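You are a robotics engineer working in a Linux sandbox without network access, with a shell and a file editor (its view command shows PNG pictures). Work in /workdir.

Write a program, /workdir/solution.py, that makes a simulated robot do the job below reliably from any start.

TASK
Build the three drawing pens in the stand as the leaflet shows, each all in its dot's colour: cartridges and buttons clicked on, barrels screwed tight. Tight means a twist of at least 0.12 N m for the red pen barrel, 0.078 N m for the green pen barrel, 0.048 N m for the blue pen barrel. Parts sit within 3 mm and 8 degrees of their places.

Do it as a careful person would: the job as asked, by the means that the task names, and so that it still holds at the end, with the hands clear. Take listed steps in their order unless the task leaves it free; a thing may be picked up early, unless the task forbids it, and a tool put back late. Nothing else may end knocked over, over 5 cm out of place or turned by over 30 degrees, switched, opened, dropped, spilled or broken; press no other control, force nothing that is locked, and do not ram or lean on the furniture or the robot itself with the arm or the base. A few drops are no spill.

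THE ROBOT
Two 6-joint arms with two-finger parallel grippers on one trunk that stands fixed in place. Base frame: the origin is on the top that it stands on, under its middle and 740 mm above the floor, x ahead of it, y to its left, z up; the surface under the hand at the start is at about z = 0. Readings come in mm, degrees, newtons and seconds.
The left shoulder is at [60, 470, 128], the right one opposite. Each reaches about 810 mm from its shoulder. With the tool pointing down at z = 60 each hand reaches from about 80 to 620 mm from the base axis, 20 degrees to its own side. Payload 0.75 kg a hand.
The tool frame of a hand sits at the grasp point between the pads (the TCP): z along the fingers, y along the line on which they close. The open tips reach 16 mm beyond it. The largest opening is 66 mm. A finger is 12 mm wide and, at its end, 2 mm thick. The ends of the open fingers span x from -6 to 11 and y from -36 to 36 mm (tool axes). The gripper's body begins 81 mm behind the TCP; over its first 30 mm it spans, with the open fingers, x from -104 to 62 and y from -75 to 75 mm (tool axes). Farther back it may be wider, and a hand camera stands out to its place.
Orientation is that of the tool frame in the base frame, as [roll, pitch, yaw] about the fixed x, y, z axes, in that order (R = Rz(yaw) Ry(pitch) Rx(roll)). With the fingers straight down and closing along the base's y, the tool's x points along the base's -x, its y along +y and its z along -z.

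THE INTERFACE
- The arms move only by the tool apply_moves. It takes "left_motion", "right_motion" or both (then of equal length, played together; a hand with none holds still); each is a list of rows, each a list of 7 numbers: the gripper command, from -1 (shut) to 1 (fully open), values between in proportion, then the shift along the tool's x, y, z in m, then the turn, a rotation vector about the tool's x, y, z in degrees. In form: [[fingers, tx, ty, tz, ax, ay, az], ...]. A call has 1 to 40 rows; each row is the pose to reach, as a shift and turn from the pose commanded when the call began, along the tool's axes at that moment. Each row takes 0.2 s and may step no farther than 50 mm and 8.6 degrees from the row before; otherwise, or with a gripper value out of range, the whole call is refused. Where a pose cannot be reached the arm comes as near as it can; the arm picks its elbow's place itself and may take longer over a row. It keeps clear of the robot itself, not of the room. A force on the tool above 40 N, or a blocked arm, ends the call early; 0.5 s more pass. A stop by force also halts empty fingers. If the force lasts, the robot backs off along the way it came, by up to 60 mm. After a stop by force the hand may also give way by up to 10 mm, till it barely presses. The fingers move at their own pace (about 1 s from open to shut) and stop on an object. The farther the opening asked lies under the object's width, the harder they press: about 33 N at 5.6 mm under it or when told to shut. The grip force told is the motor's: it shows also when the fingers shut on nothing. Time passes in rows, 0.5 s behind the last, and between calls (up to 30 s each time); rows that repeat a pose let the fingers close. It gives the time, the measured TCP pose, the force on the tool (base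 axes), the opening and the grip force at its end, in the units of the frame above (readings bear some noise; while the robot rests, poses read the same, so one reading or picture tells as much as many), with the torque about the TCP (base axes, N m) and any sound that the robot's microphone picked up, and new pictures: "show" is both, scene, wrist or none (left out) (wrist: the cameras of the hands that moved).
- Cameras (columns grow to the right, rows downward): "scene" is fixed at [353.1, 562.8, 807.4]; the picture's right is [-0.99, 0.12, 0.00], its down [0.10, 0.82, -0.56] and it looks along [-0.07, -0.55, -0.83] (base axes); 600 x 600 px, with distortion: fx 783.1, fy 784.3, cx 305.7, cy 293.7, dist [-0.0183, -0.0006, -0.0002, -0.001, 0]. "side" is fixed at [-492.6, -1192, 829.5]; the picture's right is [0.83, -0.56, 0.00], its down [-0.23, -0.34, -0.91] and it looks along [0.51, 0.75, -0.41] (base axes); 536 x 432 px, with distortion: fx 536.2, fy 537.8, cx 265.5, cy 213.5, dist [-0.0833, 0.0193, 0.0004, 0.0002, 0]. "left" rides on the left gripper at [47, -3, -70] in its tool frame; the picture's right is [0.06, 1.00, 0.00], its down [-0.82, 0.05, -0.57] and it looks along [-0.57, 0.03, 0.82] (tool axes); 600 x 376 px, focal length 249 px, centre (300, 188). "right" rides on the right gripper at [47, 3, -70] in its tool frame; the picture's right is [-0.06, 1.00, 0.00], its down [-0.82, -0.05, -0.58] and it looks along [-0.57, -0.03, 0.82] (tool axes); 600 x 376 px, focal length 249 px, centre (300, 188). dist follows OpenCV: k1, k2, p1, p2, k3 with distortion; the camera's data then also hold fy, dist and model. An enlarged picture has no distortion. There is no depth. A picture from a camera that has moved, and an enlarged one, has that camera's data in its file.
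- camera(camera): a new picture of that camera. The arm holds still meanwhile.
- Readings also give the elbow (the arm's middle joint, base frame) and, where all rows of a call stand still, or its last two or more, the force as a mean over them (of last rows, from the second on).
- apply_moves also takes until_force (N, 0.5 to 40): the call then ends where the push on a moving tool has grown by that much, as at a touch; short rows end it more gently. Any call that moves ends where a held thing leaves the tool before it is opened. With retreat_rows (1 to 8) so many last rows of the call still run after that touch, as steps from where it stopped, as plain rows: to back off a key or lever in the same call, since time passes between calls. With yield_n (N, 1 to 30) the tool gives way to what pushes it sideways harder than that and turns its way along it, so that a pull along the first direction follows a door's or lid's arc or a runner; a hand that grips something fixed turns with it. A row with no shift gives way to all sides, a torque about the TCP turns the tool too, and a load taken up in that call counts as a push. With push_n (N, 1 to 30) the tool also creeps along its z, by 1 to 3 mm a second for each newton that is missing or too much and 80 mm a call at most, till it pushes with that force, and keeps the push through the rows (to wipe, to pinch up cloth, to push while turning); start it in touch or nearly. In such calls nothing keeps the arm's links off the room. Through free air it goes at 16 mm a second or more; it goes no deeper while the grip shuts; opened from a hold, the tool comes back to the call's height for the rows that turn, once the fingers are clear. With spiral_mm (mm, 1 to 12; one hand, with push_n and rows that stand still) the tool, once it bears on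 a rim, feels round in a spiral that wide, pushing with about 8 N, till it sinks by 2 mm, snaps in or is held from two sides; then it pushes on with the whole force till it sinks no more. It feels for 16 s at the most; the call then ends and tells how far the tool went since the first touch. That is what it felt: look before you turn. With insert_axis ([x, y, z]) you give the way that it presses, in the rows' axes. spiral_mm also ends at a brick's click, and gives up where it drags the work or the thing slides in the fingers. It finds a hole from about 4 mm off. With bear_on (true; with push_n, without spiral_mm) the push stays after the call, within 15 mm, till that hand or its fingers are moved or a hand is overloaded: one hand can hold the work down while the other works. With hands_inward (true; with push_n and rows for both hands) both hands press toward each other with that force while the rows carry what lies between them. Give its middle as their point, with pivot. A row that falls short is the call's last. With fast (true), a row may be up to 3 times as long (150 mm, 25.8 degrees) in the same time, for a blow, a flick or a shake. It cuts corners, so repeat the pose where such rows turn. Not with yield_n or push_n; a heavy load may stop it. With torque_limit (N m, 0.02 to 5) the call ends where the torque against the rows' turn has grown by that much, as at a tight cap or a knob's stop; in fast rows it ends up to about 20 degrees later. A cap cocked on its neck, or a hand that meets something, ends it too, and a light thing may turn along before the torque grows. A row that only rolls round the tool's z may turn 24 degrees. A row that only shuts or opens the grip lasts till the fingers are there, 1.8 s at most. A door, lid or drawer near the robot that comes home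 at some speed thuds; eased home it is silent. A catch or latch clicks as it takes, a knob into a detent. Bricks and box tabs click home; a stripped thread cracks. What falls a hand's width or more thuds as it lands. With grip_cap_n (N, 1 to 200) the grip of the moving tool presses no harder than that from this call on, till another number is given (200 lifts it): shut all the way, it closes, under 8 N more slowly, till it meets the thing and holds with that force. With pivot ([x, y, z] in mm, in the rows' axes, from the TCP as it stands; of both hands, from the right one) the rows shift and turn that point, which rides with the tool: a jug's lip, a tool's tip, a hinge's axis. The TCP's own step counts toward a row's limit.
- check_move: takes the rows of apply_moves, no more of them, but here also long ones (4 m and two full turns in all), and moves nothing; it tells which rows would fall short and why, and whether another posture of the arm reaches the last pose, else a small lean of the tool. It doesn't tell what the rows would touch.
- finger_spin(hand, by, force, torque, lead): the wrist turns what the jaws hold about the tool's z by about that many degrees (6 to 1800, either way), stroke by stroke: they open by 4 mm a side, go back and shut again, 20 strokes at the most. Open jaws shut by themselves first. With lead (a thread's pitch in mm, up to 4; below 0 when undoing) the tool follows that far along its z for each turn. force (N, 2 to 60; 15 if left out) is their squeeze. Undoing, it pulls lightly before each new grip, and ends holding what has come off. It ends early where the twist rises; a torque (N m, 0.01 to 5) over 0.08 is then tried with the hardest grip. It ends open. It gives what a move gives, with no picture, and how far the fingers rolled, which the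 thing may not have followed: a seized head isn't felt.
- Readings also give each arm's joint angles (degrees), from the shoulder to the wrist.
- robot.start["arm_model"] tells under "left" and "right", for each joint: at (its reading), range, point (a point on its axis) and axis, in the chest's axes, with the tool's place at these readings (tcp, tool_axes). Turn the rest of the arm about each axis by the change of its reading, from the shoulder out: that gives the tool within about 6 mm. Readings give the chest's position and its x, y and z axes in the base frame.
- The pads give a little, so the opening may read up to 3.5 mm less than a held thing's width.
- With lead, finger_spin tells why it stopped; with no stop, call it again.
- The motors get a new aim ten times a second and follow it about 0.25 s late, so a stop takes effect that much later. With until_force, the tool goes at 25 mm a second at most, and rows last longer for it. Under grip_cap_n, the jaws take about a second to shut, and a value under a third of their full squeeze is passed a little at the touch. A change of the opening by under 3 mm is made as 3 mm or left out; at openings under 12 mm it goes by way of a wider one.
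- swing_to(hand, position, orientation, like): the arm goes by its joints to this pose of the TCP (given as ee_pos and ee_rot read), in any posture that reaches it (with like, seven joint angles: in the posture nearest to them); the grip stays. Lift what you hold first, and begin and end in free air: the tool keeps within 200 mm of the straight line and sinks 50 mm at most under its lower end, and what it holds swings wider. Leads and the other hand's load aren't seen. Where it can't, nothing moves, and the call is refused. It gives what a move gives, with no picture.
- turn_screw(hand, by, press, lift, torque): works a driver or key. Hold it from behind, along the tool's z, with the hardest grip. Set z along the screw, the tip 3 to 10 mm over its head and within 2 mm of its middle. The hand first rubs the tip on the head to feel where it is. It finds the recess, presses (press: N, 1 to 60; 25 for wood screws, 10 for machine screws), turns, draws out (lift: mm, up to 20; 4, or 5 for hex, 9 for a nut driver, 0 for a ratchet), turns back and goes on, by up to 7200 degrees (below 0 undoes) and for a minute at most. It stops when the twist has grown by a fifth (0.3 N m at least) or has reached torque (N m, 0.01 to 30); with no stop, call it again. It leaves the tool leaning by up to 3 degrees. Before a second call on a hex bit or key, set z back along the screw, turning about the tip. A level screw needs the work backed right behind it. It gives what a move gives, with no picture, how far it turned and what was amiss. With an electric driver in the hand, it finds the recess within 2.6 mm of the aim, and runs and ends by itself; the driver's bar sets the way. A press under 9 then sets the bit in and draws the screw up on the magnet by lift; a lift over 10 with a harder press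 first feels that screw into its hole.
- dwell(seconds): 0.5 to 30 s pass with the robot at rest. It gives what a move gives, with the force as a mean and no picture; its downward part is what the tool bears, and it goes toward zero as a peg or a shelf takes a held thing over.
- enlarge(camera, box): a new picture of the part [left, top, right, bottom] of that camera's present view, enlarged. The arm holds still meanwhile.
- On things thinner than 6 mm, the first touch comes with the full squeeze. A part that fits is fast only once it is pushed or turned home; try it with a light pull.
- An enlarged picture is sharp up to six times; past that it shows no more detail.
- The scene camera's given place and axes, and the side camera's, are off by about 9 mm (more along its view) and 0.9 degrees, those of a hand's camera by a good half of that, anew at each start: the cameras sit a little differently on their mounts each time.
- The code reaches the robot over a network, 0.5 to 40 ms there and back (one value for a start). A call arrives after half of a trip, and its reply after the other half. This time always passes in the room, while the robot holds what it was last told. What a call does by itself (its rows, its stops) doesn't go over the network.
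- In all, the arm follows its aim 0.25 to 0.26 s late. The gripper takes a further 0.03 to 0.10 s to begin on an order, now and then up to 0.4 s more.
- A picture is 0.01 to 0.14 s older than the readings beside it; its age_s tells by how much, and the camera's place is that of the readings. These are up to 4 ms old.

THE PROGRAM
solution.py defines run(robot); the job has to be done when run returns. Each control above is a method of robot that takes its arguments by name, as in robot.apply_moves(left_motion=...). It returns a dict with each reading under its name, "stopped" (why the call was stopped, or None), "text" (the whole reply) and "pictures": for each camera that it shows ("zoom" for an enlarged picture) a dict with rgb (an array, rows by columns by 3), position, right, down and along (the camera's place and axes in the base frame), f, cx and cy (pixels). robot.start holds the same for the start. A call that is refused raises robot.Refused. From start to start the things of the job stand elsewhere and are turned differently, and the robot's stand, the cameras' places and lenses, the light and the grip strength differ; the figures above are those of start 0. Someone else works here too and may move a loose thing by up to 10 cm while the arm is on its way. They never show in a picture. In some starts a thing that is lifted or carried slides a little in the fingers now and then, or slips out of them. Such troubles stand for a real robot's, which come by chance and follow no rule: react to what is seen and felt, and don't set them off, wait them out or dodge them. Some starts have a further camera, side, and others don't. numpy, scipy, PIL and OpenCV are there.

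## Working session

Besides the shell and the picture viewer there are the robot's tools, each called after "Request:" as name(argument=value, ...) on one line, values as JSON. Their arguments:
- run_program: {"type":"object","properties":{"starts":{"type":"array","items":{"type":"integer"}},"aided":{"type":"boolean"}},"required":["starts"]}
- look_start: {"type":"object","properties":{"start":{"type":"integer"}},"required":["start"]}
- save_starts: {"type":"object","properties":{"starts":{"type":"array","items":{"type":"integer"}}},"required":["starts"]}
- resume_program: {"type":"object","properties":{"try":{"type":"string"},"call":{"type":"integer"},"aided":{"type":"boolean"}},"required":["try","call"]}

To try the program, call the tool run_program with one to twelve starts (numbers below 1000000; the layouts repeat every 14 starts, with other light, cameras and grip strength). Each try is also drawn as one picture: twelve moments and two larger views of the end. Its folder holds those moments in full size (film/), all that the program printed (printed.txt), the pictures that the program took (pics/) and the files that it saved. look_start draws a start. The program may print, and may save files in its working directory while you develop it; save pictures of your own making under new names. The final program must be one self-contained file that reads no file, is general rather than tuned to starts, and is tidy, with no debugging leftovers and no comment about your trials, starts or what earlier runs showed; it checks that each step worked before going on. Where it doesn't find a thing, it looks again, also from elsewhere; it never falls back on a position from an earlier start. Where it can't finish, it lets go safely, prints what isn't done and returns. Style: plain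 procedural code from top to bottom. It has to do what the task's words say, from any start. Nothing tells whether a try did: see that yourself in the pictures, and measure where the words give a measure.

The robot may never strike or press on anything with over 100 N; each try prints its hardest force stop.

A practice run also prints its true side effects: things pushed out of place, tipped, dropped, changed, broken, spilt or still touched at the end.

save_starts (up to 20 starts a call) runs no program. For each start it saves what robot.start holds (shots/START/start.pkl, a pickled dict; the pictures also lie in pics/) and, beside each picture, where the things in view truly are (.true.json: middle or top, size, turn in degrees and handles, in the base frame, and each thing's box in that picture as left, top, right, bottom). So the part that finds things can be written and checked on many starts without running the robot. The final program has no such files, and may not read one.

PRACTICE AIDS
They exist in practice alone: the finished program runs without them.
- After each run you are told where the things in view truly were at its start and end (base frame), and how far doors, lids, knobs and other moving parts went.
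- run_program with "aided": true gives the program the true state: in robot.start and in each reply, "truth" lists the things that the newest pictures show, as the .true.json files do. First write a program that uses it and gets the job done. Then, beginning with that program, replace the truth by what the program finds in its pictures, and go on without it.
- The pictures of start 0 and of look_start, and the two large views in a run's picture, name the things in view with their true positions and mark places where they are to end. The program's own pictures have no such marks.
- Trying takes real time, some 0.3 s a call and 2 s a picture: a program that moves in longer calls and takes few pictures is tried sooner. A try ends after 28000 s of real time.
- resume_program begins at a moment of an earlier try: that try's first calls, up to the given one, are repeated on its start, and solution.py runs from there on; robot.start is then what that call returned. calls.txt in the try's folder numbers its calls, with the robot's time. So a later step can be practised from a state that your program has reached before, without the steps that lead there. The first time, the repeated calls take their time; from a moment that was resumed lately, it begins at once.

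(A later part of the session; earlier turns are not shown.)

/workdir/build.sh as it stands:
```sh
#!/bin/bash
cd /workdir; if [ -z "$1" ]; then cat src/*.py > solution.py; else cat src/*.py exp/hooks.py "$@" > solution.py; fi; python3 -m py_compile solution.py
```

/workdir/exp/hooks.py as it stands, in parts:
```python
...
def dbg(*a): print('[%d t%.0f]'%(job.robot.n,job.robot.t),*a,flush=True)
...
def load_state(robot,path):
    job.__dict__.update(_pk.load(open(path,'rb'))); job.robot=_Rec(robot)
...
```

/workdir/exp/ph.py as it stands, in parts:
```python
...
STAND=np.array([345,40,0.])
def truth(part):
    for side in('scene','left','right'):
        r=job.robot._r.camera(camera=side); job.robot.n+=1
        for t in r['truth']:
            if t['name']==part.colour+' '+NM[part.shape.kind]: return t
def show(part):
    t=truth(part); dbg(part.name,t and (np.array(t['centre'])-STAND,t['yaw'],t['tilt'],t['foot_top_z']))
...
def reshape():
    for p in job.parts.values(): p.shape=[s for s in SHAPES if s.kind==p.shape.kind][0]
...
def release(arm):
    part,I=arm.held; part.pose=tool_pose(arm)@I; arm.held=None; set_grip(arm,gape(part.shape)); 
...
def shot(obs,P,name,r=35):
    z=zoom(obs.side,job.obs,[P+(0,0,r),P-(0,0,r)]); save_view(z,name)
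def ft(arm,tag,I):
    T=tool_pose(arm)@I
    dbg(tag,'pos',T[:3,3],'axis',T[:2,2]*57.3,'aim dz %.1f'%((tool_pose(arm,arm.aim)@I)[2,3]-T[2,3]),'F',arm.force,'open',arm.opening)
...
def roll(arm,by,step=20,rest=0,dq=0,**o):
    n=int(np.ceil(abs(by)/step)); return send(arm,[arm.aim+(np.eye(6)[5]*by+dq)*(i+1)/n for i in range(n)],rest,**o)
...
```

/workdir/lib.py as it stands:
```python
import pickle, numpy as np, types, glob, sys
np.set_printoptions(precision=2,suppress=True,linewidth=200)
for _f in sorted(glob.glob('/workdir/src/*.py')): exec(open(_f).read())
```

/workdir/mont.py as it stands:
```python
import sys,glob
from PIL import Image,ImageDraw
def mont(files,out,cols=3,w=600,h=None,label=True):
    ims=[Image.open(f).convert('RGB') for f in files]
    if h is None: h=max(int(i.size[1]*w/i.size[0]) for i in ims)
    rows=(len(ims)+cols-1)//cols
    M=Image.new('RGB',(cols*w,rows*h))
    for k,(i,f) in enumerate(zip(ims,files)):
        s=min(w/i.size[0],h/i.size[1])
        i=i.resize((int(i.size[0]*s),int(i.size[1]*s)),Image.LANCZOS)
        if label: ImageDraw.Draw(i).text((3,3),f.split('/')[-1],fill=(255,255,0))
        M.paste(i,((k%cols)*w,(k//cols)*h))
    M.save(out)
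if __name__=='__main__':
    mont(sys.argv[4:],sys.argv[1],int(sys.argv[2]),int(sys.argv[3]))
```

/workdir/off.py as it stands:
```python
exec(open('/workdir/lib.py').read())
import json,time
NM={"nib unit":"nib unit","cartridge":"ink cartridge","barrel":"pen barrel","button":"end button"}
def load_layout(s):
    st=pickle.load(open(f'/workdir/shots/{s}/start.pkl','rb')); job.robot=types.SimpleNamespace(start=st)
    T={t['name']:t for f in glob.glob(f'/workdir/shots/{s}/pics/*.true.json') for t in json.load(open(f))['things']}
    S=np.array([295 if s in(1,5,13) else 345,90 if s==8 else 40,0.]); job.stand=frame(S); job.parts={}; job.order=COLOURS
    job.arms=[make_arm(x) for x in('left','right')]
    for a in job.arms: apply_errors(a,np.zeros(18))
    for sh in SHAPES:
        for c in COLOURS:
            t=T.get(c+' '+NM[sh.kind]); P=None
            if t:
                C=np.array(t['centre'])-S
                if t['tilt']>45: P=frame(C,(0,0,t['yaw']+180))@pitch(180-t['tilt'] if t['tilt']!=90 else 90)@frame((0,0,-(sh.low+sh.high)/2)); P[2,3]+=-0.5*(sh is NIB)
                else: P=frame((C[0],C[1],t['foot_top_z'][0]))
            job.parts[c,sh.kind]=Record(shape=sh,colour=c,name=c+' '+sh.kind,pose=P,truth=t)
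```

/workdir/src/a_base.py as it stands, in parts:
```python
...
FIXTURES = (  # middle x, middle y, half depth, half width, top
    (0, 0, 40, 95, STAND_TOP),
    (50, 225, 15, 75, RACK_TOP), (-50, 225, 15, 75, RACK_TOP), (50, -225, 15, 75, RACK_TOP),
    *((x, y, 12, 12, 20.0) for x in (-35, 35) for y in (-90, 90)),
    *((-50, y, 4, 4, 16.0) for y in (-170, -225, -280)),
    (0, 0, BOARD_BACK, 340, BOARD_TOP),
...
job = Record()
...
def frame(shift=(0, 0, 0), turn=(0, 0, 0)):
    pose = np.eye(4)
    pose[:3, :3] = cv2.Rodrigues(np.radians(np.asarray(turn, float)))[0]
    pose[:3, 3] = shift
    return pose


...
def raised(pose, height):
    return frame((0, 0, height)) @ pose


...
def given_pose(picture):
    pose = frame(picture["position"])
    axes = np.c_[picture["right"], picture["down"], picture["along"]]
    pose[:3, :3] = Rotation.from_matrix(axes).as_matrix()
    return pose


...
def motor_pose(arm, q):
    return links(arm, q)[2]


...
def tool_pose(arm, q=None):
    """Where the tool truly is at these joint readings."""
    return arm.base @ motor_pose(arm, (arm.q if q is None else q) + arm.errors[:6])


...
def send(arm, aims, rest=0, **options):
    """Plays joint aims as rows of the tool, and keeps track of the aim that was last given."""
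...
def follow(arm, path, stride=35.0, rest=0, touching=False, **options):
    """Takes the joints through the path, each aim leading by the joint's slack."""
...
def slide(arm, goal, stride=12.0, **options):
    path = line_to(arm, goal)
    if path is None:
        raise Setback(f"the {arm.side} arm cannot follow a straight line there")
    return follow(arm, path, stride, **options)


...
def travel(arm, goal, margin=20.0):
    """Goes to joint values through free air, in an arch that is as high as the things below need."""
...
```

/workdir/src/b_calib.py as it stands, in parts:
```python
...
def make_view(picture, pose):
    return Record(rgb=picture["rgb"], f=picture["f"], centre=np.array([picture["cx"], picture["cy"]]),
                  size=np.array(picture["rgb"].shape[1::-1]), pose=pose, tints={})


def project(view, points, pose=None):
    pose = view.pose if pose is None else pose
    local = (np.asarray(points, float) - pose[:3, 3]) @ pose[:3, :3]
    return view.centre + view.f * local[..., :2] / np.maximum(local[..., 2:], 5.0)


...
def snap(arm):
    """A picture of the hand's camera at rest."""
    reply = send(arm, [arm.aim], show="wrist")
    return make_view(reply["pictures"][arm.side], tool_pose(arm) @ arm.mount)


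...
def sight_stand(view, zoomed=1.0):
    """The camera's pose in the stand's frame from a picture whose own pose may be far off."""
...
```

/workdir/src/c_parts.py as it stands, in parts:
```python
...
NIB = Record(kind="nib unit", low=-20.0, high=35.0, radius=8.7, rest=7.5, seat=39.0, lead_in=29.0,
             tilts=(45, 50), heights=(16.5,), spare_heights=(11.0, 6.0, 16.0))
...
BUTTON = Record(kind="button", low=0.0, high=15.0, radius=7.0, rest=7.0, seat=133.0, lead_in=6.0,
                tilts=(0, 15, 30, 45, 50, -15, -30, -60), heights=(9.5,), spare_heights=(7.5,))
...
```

View /workdir/v/a.png

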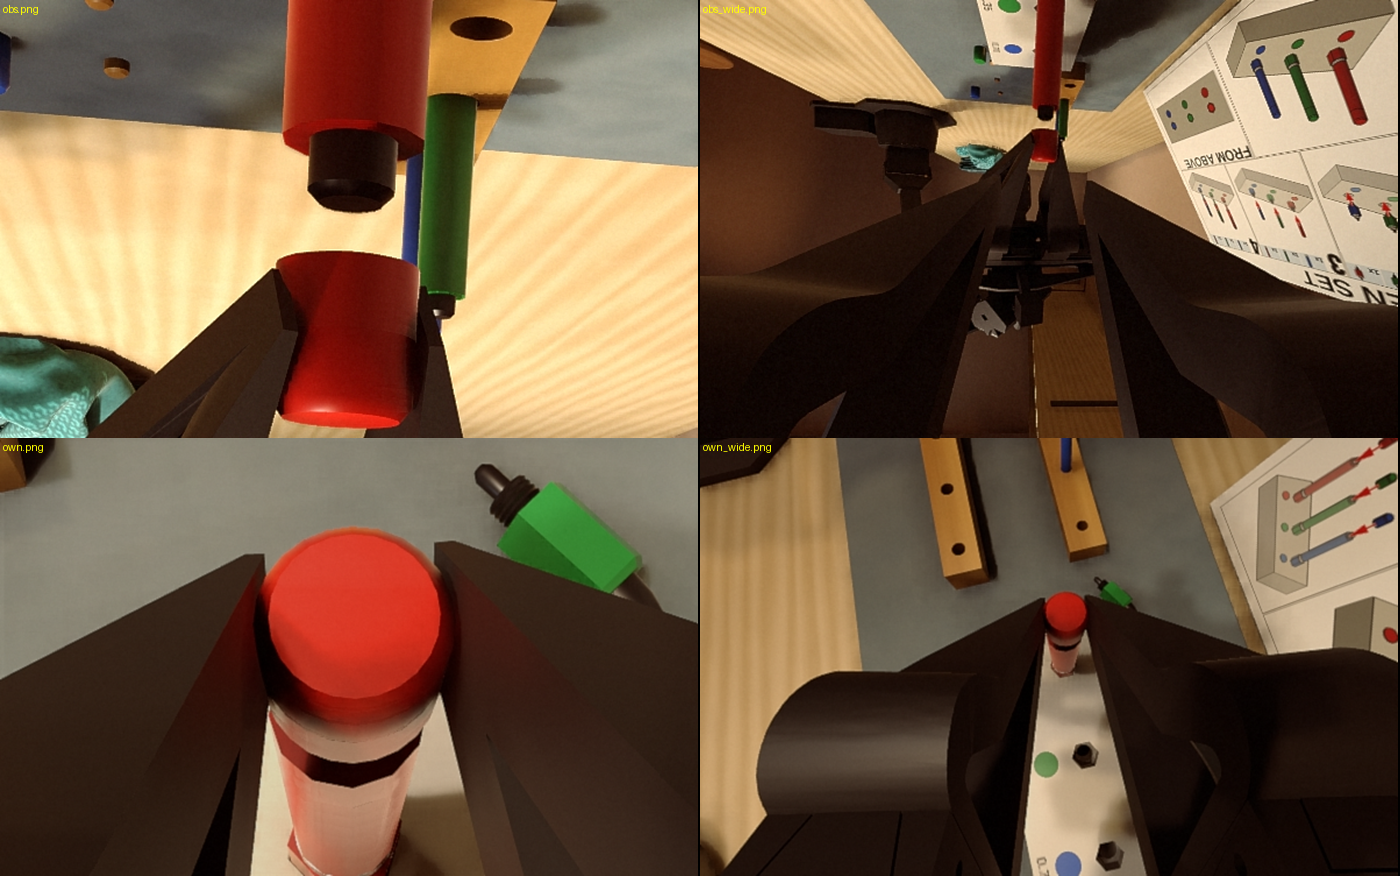

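```bash
cd /workdir && cat > exp/e5.py <<'EOF'
def run(robot):
    load_state(robot,'/workdir/runs/021_start9/state_btn.pkl'); reshape()
    L,R=job.arms; arm=R; part,I=arm.held; S=job.S; P=S[:3,3]+(0,0,8)
    H=frame((2.0,1.0,0))@raised(S@inv(I),8); slide(arm,H); ft(arm,'hover',I); shot(L,P,'s0',14)
    axis=(tool_pose(arm)[:3,:3].T@np.array([0,0,-1.0])).tolist()
    r=send(arm,[arm.aim]*3,push_n=18,spiral_mm=4,insert_axis=axis); print(r['text'][-700:]); ft(arm,'after',I); show(part); shot(L,P,'s1',14)
    release(arm); slide(arm,tool_pose(arm)@frame((0,0,-30))); show(part); shot(L,P,'s2',14)
EOF
./build.sh exp/ph.py exp/e5.py
```

```text
(no output)
```

Request:
resume_program(try="runs/021_start9", call=364, aided=true)

```text
start 9: the program ran to its end; ended at 548 s after 9 calls; force stops 0; side effects: none; picture: runs/022_start9/film.png
truly, at the start (base frame, mm): red nib unit middle [472.0, 93.0, 20.0], turned -20.0 degrees; green nib unit middle [410.0, 145.0, 20.0], turned -59.0 degrees; blue nib unit middle [256.0, 78.0, 20.0], turned 162.0 degrees; red ink cartridge middle [395.0, 210.0, 40.0], turned -90.0 degrees; red pen barrel middle [395.0, -130.0, 55.0], turned -90.0 degrees; red end button middle [385.0, -296.0, 20.0], turned 77.0 degrees; green ink cartridge middle [395.0, 320.0, 40.0], turned -90.0 degrees; green pen barrel middle [395.0, -185.0, 55.0], turned -90.0 degrees; green end button middle [284.0, -101.0, 20.0], turned 83.0 degrees; blue ink cartridge middle [395.0, 265.0, 40.0], turned -90.0 degrees; blue pen barrel middle [395.0, -240.0, 55.0], turned -90.0 degrees; blue end button middle [257.0, -228.0, 20.0], turned 161.0 degrees
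truly, at the end (base frame, mm): red nib unit middle [353.0, 100.0, 47.0], turned -150.0 degrees; green nib unit middle [410.0, 145.0, 20.0], turned -59.0 degrees; blue nib unit middle [256.0, 78.0, 20.0], turned 162.0 degrees; red pen barrel middle [353.0, 100.0, 100.0], turned 172.0 degrees; red end button middle [353.0, 100.0, 142.0], turned 65.0 degrees; green ink cartridge middle [395.0, 320.0, 40.0], turned -90.0 degrees; green pen barrel middle [395.0, -185.0, 55.0], turned -90.0 degrees; green end button middle [284.0, -101.0, 20.0], turned 83.0 degrees; blue ink cartridge middle [395.0, 265.0, 40.0], turned -90.0 degrees; blue pen barrel middle [395.0, -240.0, 55.0], turned -90.0 degrees; blue end button middle [257.0, -228.0, 20.0], turned 162.0 degrees; pen stand middle [345.0, 40.0, 30.0], turned -90.0 degrees; pen parts board middle [345.0, 40.0, 19.0], turned -90.0 degrees; drawing pen set leaflet middle [614.0, 9.0, 133.0], turned -89.0 degrees
[1 t534] hover pos [  9.78  64.06 139.19] axis [-0.09 -0.12] aim dz -3.6 F [ -8.1 -13.1  -1.6] open 13.2
   [3 t545 apply_moves] None ['the right tool went since the first touch: [7.8, -7.2, -0.6]']
 0.05, -0.15]
left_opening: 26.4
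left_finger_force: 0.1
left_joint angles: [25.1, -4.2, 0.0, 122.7, 69.1, 51.2, -100.7]
left_elbow: [93.9, 454.0, 432.0]
right_ee_pos: [365.4, 87.9, 151.0]
right_ee_rot: [-178.7, -47.8, 77.9]
right_force: [7.3, 7.5, 12.0]
right_mean force: [1.24, 1.94, 10.58]
right_moment: [-0.02, 0.22, 0.13]
right_opening: 13.2
right_finger_force: 33.6
right_joint angles: [55.9, 31.1, 0.0, 72.3, 31.1, 35.3, 138.5]
right_elbow: [175.2, -299.9, 353.8]
right joints allow a turn about the tool's z of: [30.0, -310.0]
the right tool went since the first touch: [7.8, -7.2, -0.6]
chest position: [0.0, -0.0, 128.0]
chest axes: [[1.0, 0.0, 0.0001], [0.0, 1.0, 0.0], [-0.0001, 0.0, 1.0]]
[3 t545] after pos [ 20.    60.23 138.89] axis [-0.86 -2.67] aim dz -3.3 F [ 7.3  7.5 12. ] open 13.2
[4 t545] red button (array([ 20.,  60., 147.]), 77.0, 3, [139.0, 154.0])
   [6 t547 apply_moves] None ["right hand out of reach, approached as far as the arm can: row 1 (row 1: the arm can't take that pose from this posture; short by 0.0 mm and 3.0 degrees)"]
[8 t548] red button (array([  8.,  60., 142.]), 65.0, 0, [134.0, 149.0])
```

```bash
cd /workdir && python3 mont.py v/a.png 3 600 runs/022_start9/s0.png runs/022_start9/s1.png runs/022_start9/s2.png
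```

```text
(no output)
```

View /workdir/v/a.png

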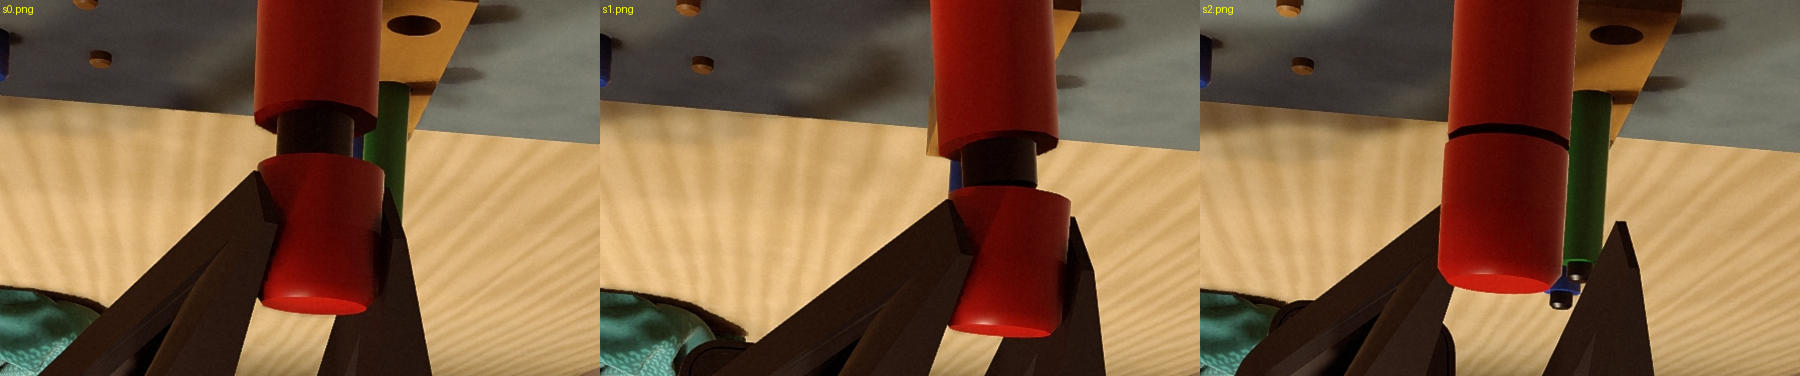

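```bash
cd /workdir
cat > exp/e6.py <<'EOF'
def run(robot):
    load_state(robot,'/workdir/runs/007_start9/state_cal.pkl'); job.parts={}
    L,R=job.arms; arm=R
    q0=np.array([ 57.04,28,71.02,27.41,38.66,141.65]); travel(arm,q0); follow(arm,[q0])
    a0=arm.q.copy(); P=lambda q: motor_pose(arm,q)[:3,3]; p0=P(a0); E=np.eye(6)
    def go(tag,aims,**o):
        r=send(arm,aims,**o); print('%-10s t%.1f'%(tag,r['time_s']),'aim',arm.aim-a0,'q',arm.q-a0,'p',P(arm.q)-p0)
    for k in range(4): go('same',[a0])
    for k in range(2): go('same10',[a0]*10)
    for k in range(6): go('J6',[a0+E[5]*(k%2)*3.0])
    for k in range(4): go('J6 slow',list(np.linspace(arm.aim,a0+E[5]*(k%2)*3.0,11)[1:]))
    for k in range(14): go('J1',[a0+E[0]*0.03*(k+1)])
    for k in range(14): go('J2',[a0+E[0]*0.42+E[1]*0.12*(k+1)])
    for k in range(3): job.robot.dwell(seconds=5); go('dwell',[arm.aim])
EOF
./build.sh exp/ph.py exp/e6.py
```

```text
(no output)
```

Request:
resume_program(try="runs/007_start9", call=50)

```text
start 9: the program ran to its end; ended at 246 s after 52 calls; force stops 0; side effects: none; picture: runs/023_start9/film.png
truly, at the start (base frame, mm): red nib unit middle [472.0, 93.0, 20.0], turned -20.0 degrees; green nib unit middle [410.0, 145.0, 20.0], turned -59.0 degrees; blue nib unit middle [256.0, 78.0, 20.0], turned 162.0 degrees; red ink cartridge middle [395.0, 210.0, 40.0], turned -90.0 degrees; red pen barrel middle [395.0, -130.0, 55.0], turned -90.0 degrees; red end button middle [385.0, -296.0, 20.0], turned 77.0 degrees; green ink cartridge middle [395.0, 320.0, 40.0], turned -90.0 degrees; green pen barrel middle [395.0, -185.0, 55.0], turned -90.0 degrees; green end button middle [284.0, -101.0, 20.0], turned 83.0 degrees; blue ink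 cartridge middle [395.0, 265.0, 40.0], turned -90.0 degrees; blue pen barrel middle [395.0, -240.0, 55.0], turned -90.0 degrees; blue end button middle [257.0, -228.0, 20.0], turned 161.0 degrees
truly, at the end (base frame, mm): red nib unit middle [472.0, 93.0, 20.0], turned -20.0 degrees; green nib unit middle [410.0, 145.0, 20.0], turned -59.0 degrees; blue nib unit middle [256.0, 78.0, 20.0], turned 162.0 degrees; red ink cartridge middle [395.0, 210.0, 40.0], turned -90.0 degrees; red pen barrel middle [395.0, -130.0, 55.0], turned -90.0 degrees; red end button middle [385.0, -296.0, 20.0], turned 77.0 degrees; green ink cartridge middle [395.0, 320.0, 40.0], turned -90.0 degrees; green pen barrel middle [395.0, -185.0, 55.0], turned -90.0 degrees; green end button middle [284.0, -101.0, 20.0], turned 83.0 degrees; blue ink cartridge middle [395.0, 265.0, 40.0], turned -90.0 degrees; blue pen barrel middle [395.0, -240.0, 55.0], turned -90.0 degrees; blue end button middle [257.0, -228.0, 20.0], turned 161.0 degrees; pen stand middle [345.0, 40.0, 30.0], turned -90.0 degrees; pen parts board middle [345.0, 40.0, 19.0], turned -90.0 degrees; drawing pen set leaflet middle [614.0, 9.0, 133.0], turned -89.0 degrees
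]
J1         t214.5 aim [0.3 0.  0.  0.  0.  0. ] q [ 0.3   0.04 -0.21 -0.22 -0.28  0.15] p [-1.5  2.3  1.5]
J1         t215.3 aim [0.33 0.   0.   0.   0.   0.  ] q [ 0.32  0.03 -0.23  0.06 -0.12 -0.19] p [-2.5  2.5  1.7]
J1         t216.0 aim [0.36 0.   0.   0.   0.   0.  ] q [ 0.31  0.05 -0.37 -0.09 -0.06  0.03] p [-2.1  2.6  2.2]
J1         t216.7 aim [0.39 0.   0.   0.   0.   0.  ] q [ 0.35  0.04 -0.36 -0.26 -0.13  0.2 ] p [-2.1  2.7  2.3]
J1         t217.4 aim [0.42 0.   0.   0.   0.   0.  ] q [ 0.33  0.06 -0.41 -0.16 -0.04  0.04] p [-2.1  2.7  2.4]
J2         t218.2 aim [0.42 0.12 0.   0.   0.   0.  ] q [ 0.43  0.06 -0.44 -0.15 -0.01  0.11] p [-3.2  3.3  2.5]
J2         t218.9 aim [0.42 0.24 0.   0.   0.   0.  ] q [ 0.46  0.06 -0.45 -0.21 -0.15  0.18] p [-3.   3.6  2.8]
J2         t219.6 aim [0.42 0.36 0.   0.   0.   0.  ] q [ 0.47  0.06 -0.42 -0.2  -0.18  0.17] p [-3.1  3.6  2.7]
J2         t220.3 aim [0.42 0.48 0.   0.   0.   0.  ] q [ 0.47  0.06 -0.4  -0.19 -0.2   0.16] p [-3.1  3.6  2.6]
J2         t221.0 aim [0.42 0.6  0.   0.   0.   0.  ] q [ 0.5   0.03 -0.34  0.03 -0.39  0.06] p [-3.4  4.1  3. ]
J2         t221.7 aim [0.42 0.72 0.   0.   0.   0.  ] q [ 0.49  0.3  -0.46 -0.36 -0.12  0.32] p [-3.   3.7  0. ]
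J2         t222.4 aim [0.42 0.84 0.   0.   0.   0.  ] q [ 0.49  0.5  -0.38 -0.4  -0.21  0.27] p [-2.8  3.7 -2.6]
J2         t223.1 aim [0.42 0.96 0.   0.   0.   0.  ] q [ 0.49  0.53 -0.43 -0.41 -0.19  0.28] p [-2.7  3.8 -2.6]
J2         t223.8 aim [0.42 1.08 0.   0.   0.   0.  ] q [ 0.51  0.53 -0.37 -0.22 -0.55  0.13] p [-2.4  4.5 -2.2]
J2         t224.8 aim [0.42 1.2  0.   0.   0.   0.  ] q [ 0.51  0.63 -0.27  0.01 -0.54  0.1 ] p [-3.   4.6 -3.8]
J2         t225.5 aim [0.42 1.32 0.   0.   0.   0.  ] q [ 0.49  0.7  -0.18  0.06 -0.58  0.08] p [-2.9  4.4 -5.1]
J2         t226.2 aim [0.42 1.44 0.   0.   0.   0.  ] q [ 0.5   1.05 -0.09  0.16 -0.16 -0.05] p [ -4.2   3.9 -10.4]
J2         t226.9 aim [0.42 1.56 0.   0.   0.   0.  ] q [ 0.48  1.1  -0.17  0.28 -0.06 -0.43] p [ -4.2   4.  -10.4]
J2         t227.6 aim [0.42 1.68 0.   0.   0.   0.  ] q [ 0.52  1.1  -0.21  0.16 -0.21 -0.37] p [ -4.    4.4 -10. ]
dwell      t233.8 aim [0.42 1.68 0.   0.   0.   0.  ] q [ 0.51  1.21 -0.09  0.42 -0.34 -0.64] p [ -4.2   4.6 -11.5]
dwell      t240.0 aim [0.42 1.68 0.   0.   0.   0.  ] q [ 0.52  1.32 -0.1   0.37 -0.36 -0.63] p [ -4.1   4.7 -12.7]
dwell      t246.2 aim [0.42 1.68 0.   0.   0.   0.  ] q [ 0.47  1.44 -0.21  0.45 -0.2  -0.71] p [ -3.9   4.7 -13.4]
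```

```bash
cd /workdir && head -28 runs/023_start9/printed.txt
```

```text
same       t186.0 aim [0. 0. 0. 0. 0. 0.] q [ 0.02 -0.01 -0.01  0.09 -0.18 -0.19] p [0.1 0.5 0.7]
same       t186.7 aim [0. 0. 0. 0. 0. 0.] q [ 0.03 -0.03 -0.01  0.08 -0.17 -0.17] p [-0.   0.5  0.8]
same       t187.4 aim [0. 0. 0. 0. 0. 0.] q [ 0.03 -0.01 -0.08  0.05 -0.12 -0.13] p [0.1 0.6 1. ]
same       t188.1 aim [0. 0. 0. 0. 0. 0.] q [ 0.03 -0.01 -0.1   0.04 -0.11 -0.12] p [0.1 0.6 1.1]
same10     t190.6 aim [0. 0. 0. 0. 0. 0.] q [ 0.01 -0.01 -0.15  0.13 -0.13 -0.19] p [0.3 0.8 1.6]
same10     t193.1 aim [0. 0. 0. 0. 0. 0.] q [ 0.03  0.01 -0.25  0.03 -0.08 -0.13] p [0.3 1.  2. ]
J6         t193.8 aim [0. 0. 0. 0. 0. 0.] q [ 0.04  0.02 -0.29  0.   -0.06 -0.1 ] p [0.3 1.1 2.1]
J6         t194.6 aim [0. 0. 0. 0. 0. 3.] q [ 0.02  0.01 -0.29  0.04 -0.24  2.69] p [0.8 1.3 2.6]
J6         t195.3 aim [0. 0. 0. 0. 0. 0.] q [ 0.02 -0.01 -0.15  0.32 -0.17 -0.12] p [-0.   1.1  1.9]
J6         t196.0 aim [0. 0. 0. 0. 0. 3.] q [ 0.03 -0.03 -0.09  0.38 -0.52  2.51] p [0.5 1.6 2.5]
J6         t196.7 aim [0. 0. 0. 0. 0. 0.] q [ 0.03 -0.03 -0.1   0.39 -0.3  -0.26] p [-0.   1.3  2. ]
J6         t197.4 aim [0. 0. 0. 0. 0. 3.] q [ 0.01  0.   -0.17  0.47 -0.42  2.37] p [0.5 1.7 2.6]
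J6 slow    t199.9 aim [0. 0. 0. 0. 0. 0.] q [ 0.02 -0.   -0.16  0.26 -0.19  0.06] p [0.2 1.1 1.9]
J6 slow    t202.4 aim [0. 0. 0. 0. 0. 3.] q [ 0.02 -0.   -0.3  -0.06  0.12  2.66] p [0.1 0.7 2. ]
J6 slow    t204.9 aim [0. 0. 0. 0. 0. 0.] q [ 0.02  0.01 -0.25  0.05 -0.33 -0.03] p [1.  1.3 2.5]
J6 slow    t207.4 aim [0. 0. 0. 0. 0. 3.] q [ 0.02  0.05 -0.36  0.81 -0.22  1.82] p [-0.3  2.4  3.4]
J1         t208.1 aim [0.03 0.   0.   0.   0.   0.  ] q [ 0.01  0.08 -0.24  0.39 -0.26 -0.26] p [0.4 1.6 1.8]
J1         t208.8 aim [0.06 0.   0.   0.   0.   0.  ] q [ 0.    0.07 -0.19  0.42 -0.28 -0.29] p [0.4 1.5 1.7]
J1         t209.6 aim [0.09 0.   0.   0.   0.   0.  ] q [ 0.03  0.07 -0.19  0.1  -0.32 -0.16] p [0.7 1.3 1.4]
J1         t210.3 aim [0.12 0.   0.   0.   0.   0.  ] q [ 0.06  0.04 -0.13  0.07 -0.38 -0.19] p [0.5 1.3 1.3]
J1         t211.0 aim [0.15 0.   0.   0.   0.   0.  ] q [ 0.26 -0.   -0.14 -0.26 -0.34  0.22] p [-1.1  1.9  1.5]
J1         t211.7 aim [0.18 0.   0.   0.   0.   0.  ] q [ 0.23  0.01 -0.18 -0.16 -0.26  0.06] p [-1.1  1.9  1.6]
J1         t212.4 aim [0.21 0.   0.   0.   0.   0.  ] q [ 0.27  0.03 -0.21 -0.19 -0.26  0.11] p [-1.3  2.1  1.6]
J1         t213.1 aim [0.24 0.   0.   0.   0.   0.  ] q [ 0.27  0.03 -0.21 -0.19 -0.26  0.11] p [-1.3  2.1  1.6]
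J1         t213.8 aim [0.27 0.   0.   0.   0.   0.  ] q [ 0.29  0.02 -0.2  -0.21 -0.28  0.14] p [-1.5  2.2  1.6]
J1         t214.5 aim [0.3 0.  0.  0.  0.  0. ] q [ 0.3   0.04 -0.21 -0.22 -0.28  0.15] p [-1.5  2.3  1.5]
J1         t215.3 aim [0.33 0.   0.   0.   0.   0.  ] q [ 0.32  0.03 -0.23  0.06 -0.12 -0.19] p [-2.5  2.5  1.7]
J1         t216.0 aim [0.36 0.   0.   0.   0.   0.  ] q [ 0.31  0.05 -0.37 -0.09 -0.06  0.03] p [-2.1  2.6  2.2]
```

```bash
cd /workdir
cat > exp/e7.py <<'EOF'
def run(robot):
    load_state(robot,'/workdir/runs/019_start9/state_last.pkl'); reshape()
    L,R=job.arms; arm=R; part=job.parts['blue','barrel']
    def rep(r):
        t=truth(part); dbg('q6 %.1f lag %.2f'%(arm.q[5],arm.aim[5]-arm.q[5]),'Mz',r['right_moment'][2],'tcp',tool_pose(arm)[:3,3],arm.opening,np.array(t['centre'])-STAND,t['yaw'],t['tilt'],'slip %.0f'%((arm.q[5]+t['yaw'])%360))
    r=roll(arm,30,step=6); rep(r)
    r=roll(arm,230,step=6,torque_limit=0.06); rep(r)
    for k in range(14):
        if arm.q[5]>160: break
        r=roll(arm,4,step=4); rep(r)
EOF
./build.sh exp/ph.py exp/e7.py
```

```text
(no output)
```

Request:
resume_program(try="runs/019_start9", call=553, aided=true)

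```text
start 9: the program ran to its end; ended at 819 s after 32 calls; force stops 0; side effects: dp barrel blue is still touched; picture: runs/024_start9/film.png
truly, at the start (base frame, mm): red nib unit middle [472.0, 93.0, 20.0], turned -20.0 degrees; green nib unit middle [410.0, 145.0, 20.0], turned -59.0 degrees; blue nib unit middle [256.0, 78.0, 20.0], turned 162.0 degrees; red ink cartridge middle [395.0, 210.0, 40.0], turned -90.0 degrees; red pen barrel middle [395.0, -130.0, 55.0], turned -90.0 degrees; red end button middle [385.0, -296.0, 20.0], turned 77.0 degrees; green ink cartridge middle [395.0, 320.0, 40.0], turned -90.0 degrees; green pen barrel middle [395.0, -185.0, 55.0], turned -90.0 degrees; green end button middle [284.0, -101.0, 20.0], turned 83.0 degrees; blue ink cartridge middle [395.0, 265.0, 40.0], turned -90.0 degrees; blue pen barrel middle [395.0, -240.0, 55.0], turned -90.0 degrees; blue end button middle [257.0, -228.0, 20.0], turned 161.0 degrees
truly, at the end (base frame, mm): red nib unit middle [353.0, 99.0, 47.0], turned -152.0 degrees; green nib unit middle [410.0, 145.0, 20.0], turned -59.0 degrees; blue nib unit middle [352.0, -21.0, 49.0], turned -38.0 degrees; red pen barrel middle [353.0, 99.0, 100.0], turned 170.0 degrees; red end button middle [380.0, 109.0, 55.0], turned -14.0 degrees; green ink cartridge middle [395.0, 320.0, 40.0], turned -90.0 degrees; green pen barrel middle [395.0, -185.0, 55.0], turned -90.0 degrees; green end button middle [284.0, -101.0, 20.0], turned 83.0 degrees; blue ink cartridge middle [351.0, -22.0, 93.0], turned -18.0 degrees; blue pen barrel middle [351.0, -23.0, 103.0], turned 82.0 degrees; blue end button middle [257.0, -228.0, 20.0], turned 161.0 degrees; pen stand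 middle [345.0, 40.0, 30.0], turned -90.0 degrees; pen parts board middle [345.0, 40.0, 19.0], turned -90.0 degrees; drawing pen set leaflet middle [614.0, 9.0, 133.0], turned -89.0 degrees
[2 t801] q6 -120.7 lag 0.35 Mz 0.0 tcp [  5.41 -61.02 125.78] 13.0 [  6. -61. 101.] -121.0 2 slip 118
   [3 t809 apply_moves] stopped in row 30 (right hand): the torque grew by the amount asked; the commanded pose is now the measured one ['stopped in row 30 (right hand): the torque grew by the amount asked; the commanded pose is now the measured one']
[4 t809] q6 47.8 lag 0.00 Mz 0.07 tcp [  4.11 -61.83 126.98] 12.8 [  5. -61. 102.] 81.0 2 slip 129
[6 t810] q6 50.7 lag 1.12 Mz 0.18 tcp [  3.81 -61.53 126.89] 12.8 [  5. -61. 102.] 79.0 2 slip 130
[8 t810] q6 54.3 lag 1.56 Mz 0.2 tcp [  3.71 -61.43 126.98] 12.8 [  5. -61. 102.] 77.0 2 slip 131
[10 t811] q6 58.1 lag 1.71 Mz 0.25 tcp [  3.41 -61.33 126.88] 12.8 [  5. -61. 102.] 75.0 2 slip 133
[12 t812] q6 62.1 lag 1.75 Mz 0.28 tcp [  3.41 -60.62 126.9 ] 12.9 [  5. -61. 102.] 74.0 2 slip 136
[14 t813] q6 66.3 lag 1.53 Mz 0.26 tcp [  3.   -60.42 127.09] 13.0 [  5. -61. 102.] 74.0 2 slip 140
[16 t814] q6 70.4 lag 1.39 Mz 0.22 tcp [  2.6  -60.22 127.08] 13.0 [  5. -61. 102.] 75.0 2 slip 145
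[18 t814] q6 75.4 lag 0.41 Mz 0.12 tcp [  2.1  -59.82 127.19] 12.8 [  6. -61. 102.] 78.0 2 slip 153
[20 t815] q6 79.0 lag 0.81 Mz 0.11 tcp [  2.1  -59.42 127.19] 12.4 [  6. -61. 102.] 79.0 1 slip 158
[22 t816] q6 82.8 lag 1.04 Mz 0.17 tcp [  2.1  -59.62 127.28] 12.4 [  6. -61. 102.] 78.0 1 slip 161
[24 t816] q6 86.8 lag 1.01 Mz 0.09 tcp [  2.   -59.62 127.48] 12.2 [  6. -62. 102.] 78.0 1 slip 165
[26 t817] q6 90.8 lag 1.03 Mz 0.14 tcp [  1.6  -59.12 127.49] 11.8 [  6. -62. 102.] 79.0 1 slip 170
[28 t818] q6 94.9 lag 0.91 Mz 0.09 tcp [  1.19 -58.92 127.88] 11.4 [  6. -62. 103.] 80.0 2 slip 175
[30 t819] q6 99.1 lag 0.74 Mz 0.11 tcp [  0.79 -58.61 127.89] 10.9 [  6. -62. 103.] 82.0 2 slip 181
[32 t819] q6 103.2 lag 0.60 Mz 0.07 tcp [  0.29 -58.21 127.98] 10.7 [  6. -63. 103.] 82.0 2 slip 185
```

```bash
cd /workdir
ls runs/01[1-4]_start9/*.png runs/009_start9/*.png runs/010_start9/*.png | tr '\n' ' '; python3 - <<'EOF'
exec(open('/workdir/off.py').read())
for s in range(14):
    load_layout(s); print(s,' | '.join('%s%s %s'%(p.colour[0],p.shape.kind[:3],None if p.truth is None else (np.round(np.array(p.truth['centre'])-job.stand[:3,3]).astype(int).tolist(),int(p.truth['yaw']),int(p.truth['tilt']))) for p in job.parts.values() if p.shape in (NIB,BUTTON)))
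EOF
```

```text
runs/009_start9/film.png runs/010_start9/film.png runs/011_start9/film.png runs/011_start9/held0.png runs/011_start9/held0_wide.png runs/011_start9/held1.png runs/011_start9/held1_wide.png runs/011_start9/hover.png runs/011_start9/hover_wide.png runs/011_start9/low.png runs/011_start9/low_wide.png runs/011_start9/s0.png runs/011_start9/s1.png runs/011_start9/s2.png runs/011_start9/s3.png runs/012_start9/film.png runs/012_start9/held1.png runs/012_start9/held1_wide.png runs/012_start9/hover.png runs/012_start9/hover_wide.png runs/012_start9/s-6.png runs/012_start9/s0.png runs/012_start9/s2.png runs/012_start9/s3.png runs/012_start9/s4.png runs/013_start9/film.png runs/013_start9/held1.png runs/013_start9/held1_wide.png runs/013_start9/hover.png runs/013_start9/hover_wide.png runs/013_start9/s0.png runs/013_start9/s10.png runs/013_start9/s3.png runs/013_start9/s4.png runs/013_start9/s50.png runs/014_start9/film.png runs/014_start9/s0.png runs/014_start9/t0.png runs/014_start9/t1.png runs/014_start9/t2.png runs/014_start9/t3.png runs/014_start9/t4.png 0 rnib ([105, 35, 20], 11, 90) | gnib ([120, -21, 20], 137, 90) | bnib ([-106, 144, 20], 83, 90) | rbut ([125, -261, 20], 113, 0) | gbut ([50, -141, 20], 107, 0) | bbut ([87, -334, 20], 47, 0)
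1 rnib ([94, 214, 20], -163, 90) | gnib ([129, -4, 20], -122, 90) | bnib ([42, 356, 8], -124, 90) | rbut ([92, -283, 20], 93, 0) | gbut ([71, -74, 20], 45, 0) | bbut ([-90, -152, 20], 12, 0)
2 rnib ([87, 105, 20], -61, 90) | gnib ([99, -48, 20], -52, 90) | bnib ([13, 252, 20], -102, 90) | rbut ([93, -324, 20], -98, 0) | gbut ([103, -94, 20], -60, 0) | bbut ([4, -282, 20], -50, 0)
3 rnib ([71, 60, 20], 135, 90) | gnib ([-6, 134, 20], 11, 90) | bnib ([-123, 280, 20], 57, 90) | rbut ([68, -326, 20], 52, 0) | gbut ([-8, -211, 20], -13, 0) | bbut ([-108, -300, 20], -31, 0)
4 rnib ([5, 183, 20], -5, 90) | gnib ([79, 197, 20], -105, 90) | bnib ([18, 290, 20], 47, 90) | rbut ([-109, -257, 20], 10, 0) | gbut ([67, 31, 20], 78, 0) | bbut ([67, -329, 20], 96, 0)
5 rnib ([93, -6, 20], -1, 90) | gnib ([-9, 177, 20], -142, 90) | bnib ([-62, 316, 20], 148, 90) | rbut ([135, -295, 20], -173, 0) | gbut ([-1, 126, 20], -116, 0) | bbut ([102, -238, 20], -90, 0)
6 rnib ([24, 139, 20], -32, 90) | gnib ([-40, 122, 26], 60, 90) | bnib ([-127, 298, 20], -47, 90) | rbut ([77, -237, 20], -174, 0) | gbut ([119, -56, 20], 88, 0) | bbut ([-148, -66, 20], 155, 0)
7 rnib ([24, 223, 20], 113, 90) | gnib ([12, 128, 20], -49, 90) | bnib ([-123, 303, 20], -82, 90) | rbut ([-139, -153, 20], 179, 0) | gbut ([91, 50, 20], -30, 0) | bbut ([-143, -200, 20], -157, 0)
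8 rnib ([-68, 19, 20], -87, 90) | gnib ([116, 207, 20], -40, 90) | bnib ([-149, 282, 20], -17, 90) | rbut ([-136, -240, 20], 63, 0) | gbut ([148, 32, 20], 89, 0) | bbut ([20, -354, 7], 179, 90)
9 rnib ([127, 53, 20], -20, 90) | gnib ([65, 105, 20], -59, 90) | bnib ([-89, 38, 20], 162, 90) | rbut ([40, -336, 20], 77, 0) | gbut ([-61, -141, 20], 83, 0) | bbut ([-88, -268, 20], 161, 0)
10 rnib ([-41, 137, 20], 167, 90) | gnib ([-66, 47, 20], -136, 90) | bnib ([86, 270, 20], 100, 90) | rbut ([114, -332, 20], -100, 0) | gbut ([112, 17, 20], 146, 0) | bbut ([-141, -207, 20], 161, 0)
11 rnib ([111, 60, 20], 168, 90) | gnib ([6, -151, 20], 131, 90) | bnib ([113, 257, 20], -135, 90) | rbut ([-117, -327, 20], 13, 0) | gbut ([-68, -135, 20], -147, 0) | bbut ([81, -316, 20], -73, 0)
12 rnib ([145, 205, 20], 179, 90) | gnib ([94, -22, 20], -167, 90) | bnib ([-73, 24, 20], -41, 90) | rbut ([102, -335, 20], -47, 0) | gbut ([94, 68, 20], 3, 0) | bbut ([132, -240, 20], 103, 0)
13 rnib ([82, 129, 20], -31, 90) | gnib ([-17, -136, 20], -131, 90) | bnib ([-90, 260, 20], 123, 90) | rbut ([-148, -289, 20], 15, 0) | gbut ([108, -162, 20], -43, 0) | bbut ([-45, -323, 20], -65, 0)
```

```bash
cd /workdir && python3 mont.py v/a.png 3 600 runs/011_start9/hover.png runs/011_start9/s0.png runs/012_start9/hover.png runs/012_start9/s-6.png runs/012_start9/s4.png runs/013_start9/hover.png runs/013_start9/s50.png runs/013_start9/s3.png runs/013_start9/held1.png; ls runs/01[1-4]_start9/*.view | tr '\n' ' '
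```

```text
runs/011_start9/held0.view runs/011_start9/held0_wide.view runs/011_start9/held1.view runs/011_start9/held1_wide.view runs/011_start9/hover.view runs/011_start9/hover_wide.view runs/011_start9/low.view runs/011_start9/low_wide.view runs/011_start9/s0.view runs/011_start9/s1.view runs/011_start9/s2.view runs/011_start9/s3.view runs/012_start9/held1.view runs/012_start9/held1_wide.view runs/012_start9/hover.view runs/012_start9/hover_wide.view runs/012_start9/s-6.view runs/012_start9/s0.view runs/012_start9/s2.view runs/012_start9/s3.view runs/012_start9/s4.view runs/013_start9/held1.view runs/013_start9/held1_wide.view runs/013_start9/hover.view runs/013_start9/hover_wide.view runs/013_start9/s0.view runs/013_start9/s10.view runs/013_start9/s3.view runs/013_start9/s4.view runs/013_start9/s50.view runs/014_start9/s0.view runs/014_start9/t0.view runs/014_start9/t1.view runs/014_start9/t2.view runs/014_start9/t3.view runs/014_start9/t4.view 
```

View /workdir/v/a.png

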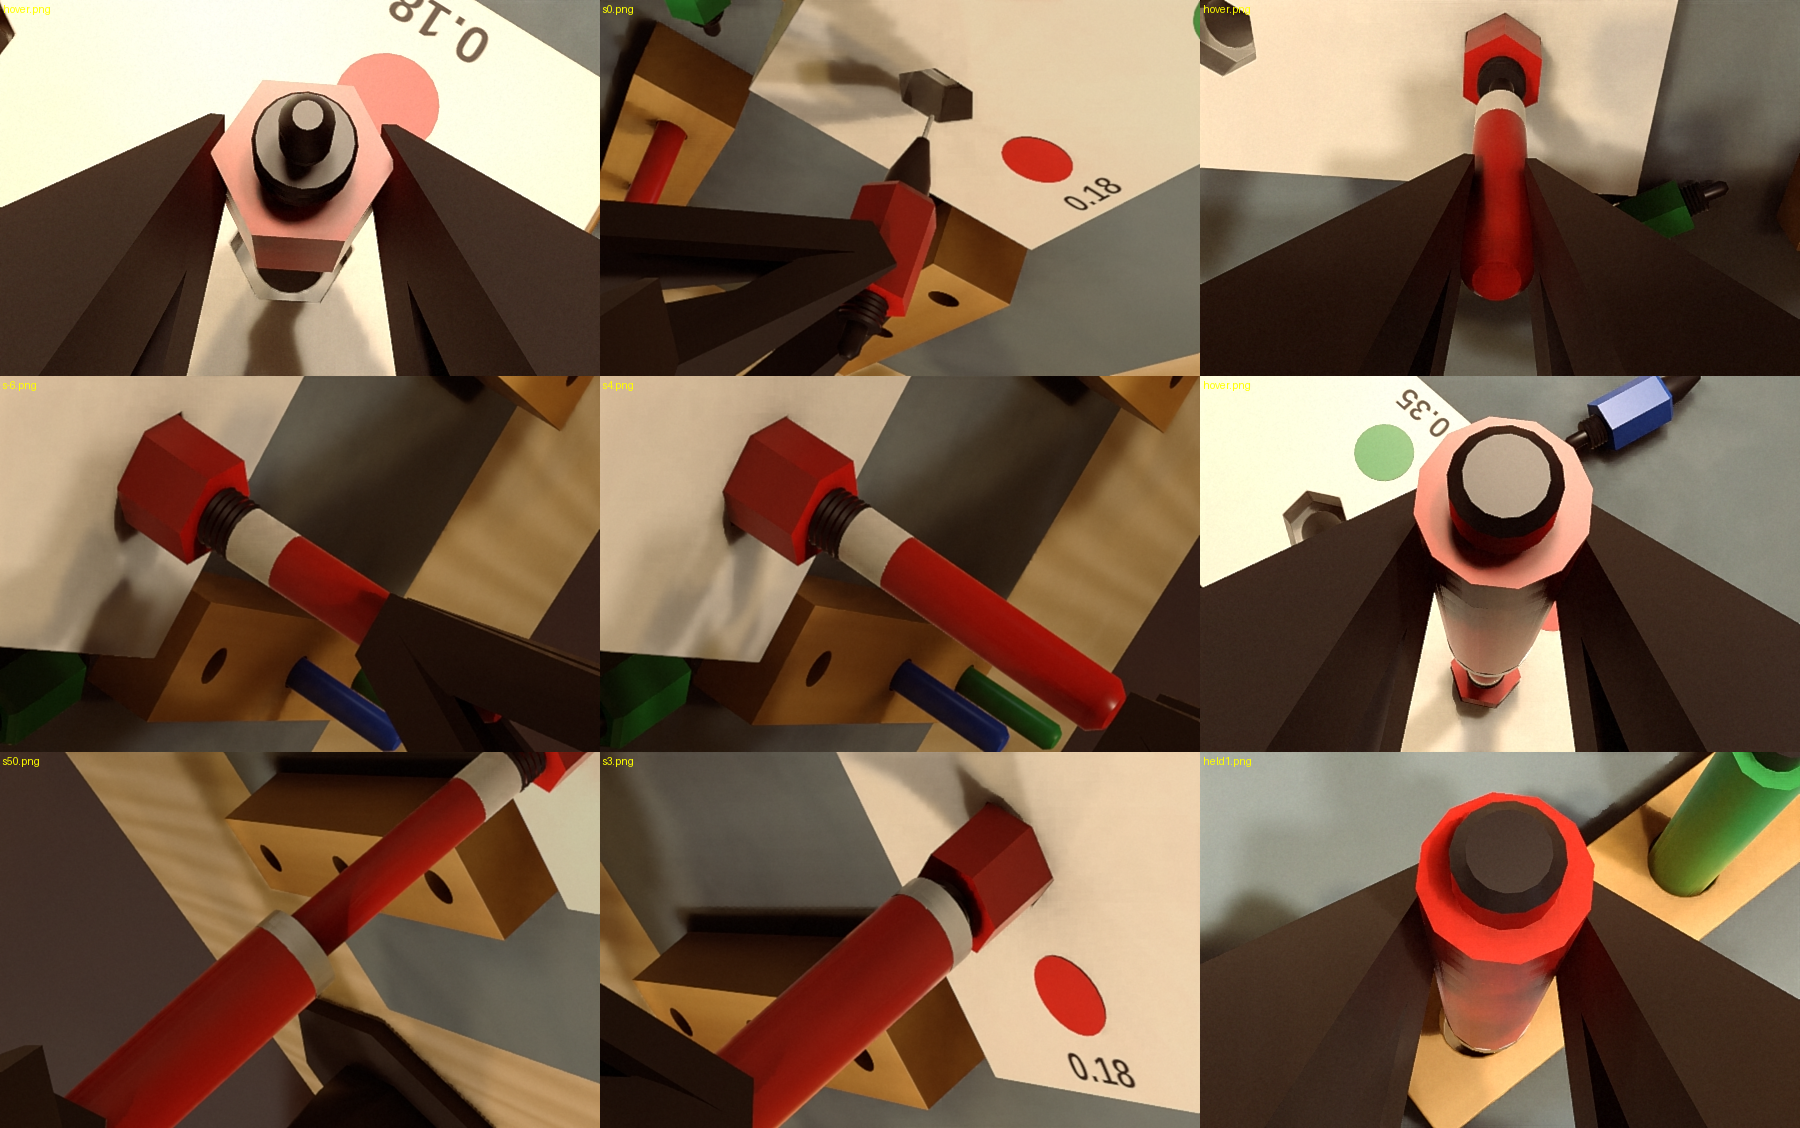

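```bash
cd /workdir && cat > t15.py <<'EOF'
exec(open('/workdir/lib.py').read())
import json
def wire(im,view,pts,col,s,closed=True):
    p=(project(view,pts)*s-0.5)
    cv2.polylines(im,[np.round(p*16).astype(np.int32)],closed,col,1,cv2.LINE_AA,4)
def boxes(im,view,s):
    for x,y,dx,dy,top in FIXTURES[:-1]:
        c=np.array([(x+a*dx,y+b*dy,top) for a,b in((1,1),(1,-1),(-1,-1),(-1,1))],float)
        wire(im,view,c,(255,0,255),s)
def loadpic(f):
    j=json.load(open(f[:-4]+'.json')); j['rgb']=cv2.imread(f)[...,::-1].copy(); return j
if __name__=='__main__':
    fs=sorted(glob.glob('runs/006_start4/pics/*_left.png')+glob.glob('runs/006_start4/pics/*_right.png'))
    print(len(fs)); out=[]
    for f in fs:
        j=loadpic(f); v=make_view(j,given_pose(j)); sg=sight_stand(v)
        if sg is None: continue
        v.pose=sg.pose; im=cv2.resize(v.rgb[...,::-1].copy(),None,fx=2,fy=2,interpolation=cv2.INTER_CUBIC); boxes(im,v,2)
        n='v/o_%s'%f.split('/')[-1]; cv2.imwrite(n,im); out.append(n)
    from mont import mont; mont(out[:12],'v/a.png',3,660)
EOF
python3 t15.py
```

```text
32
```

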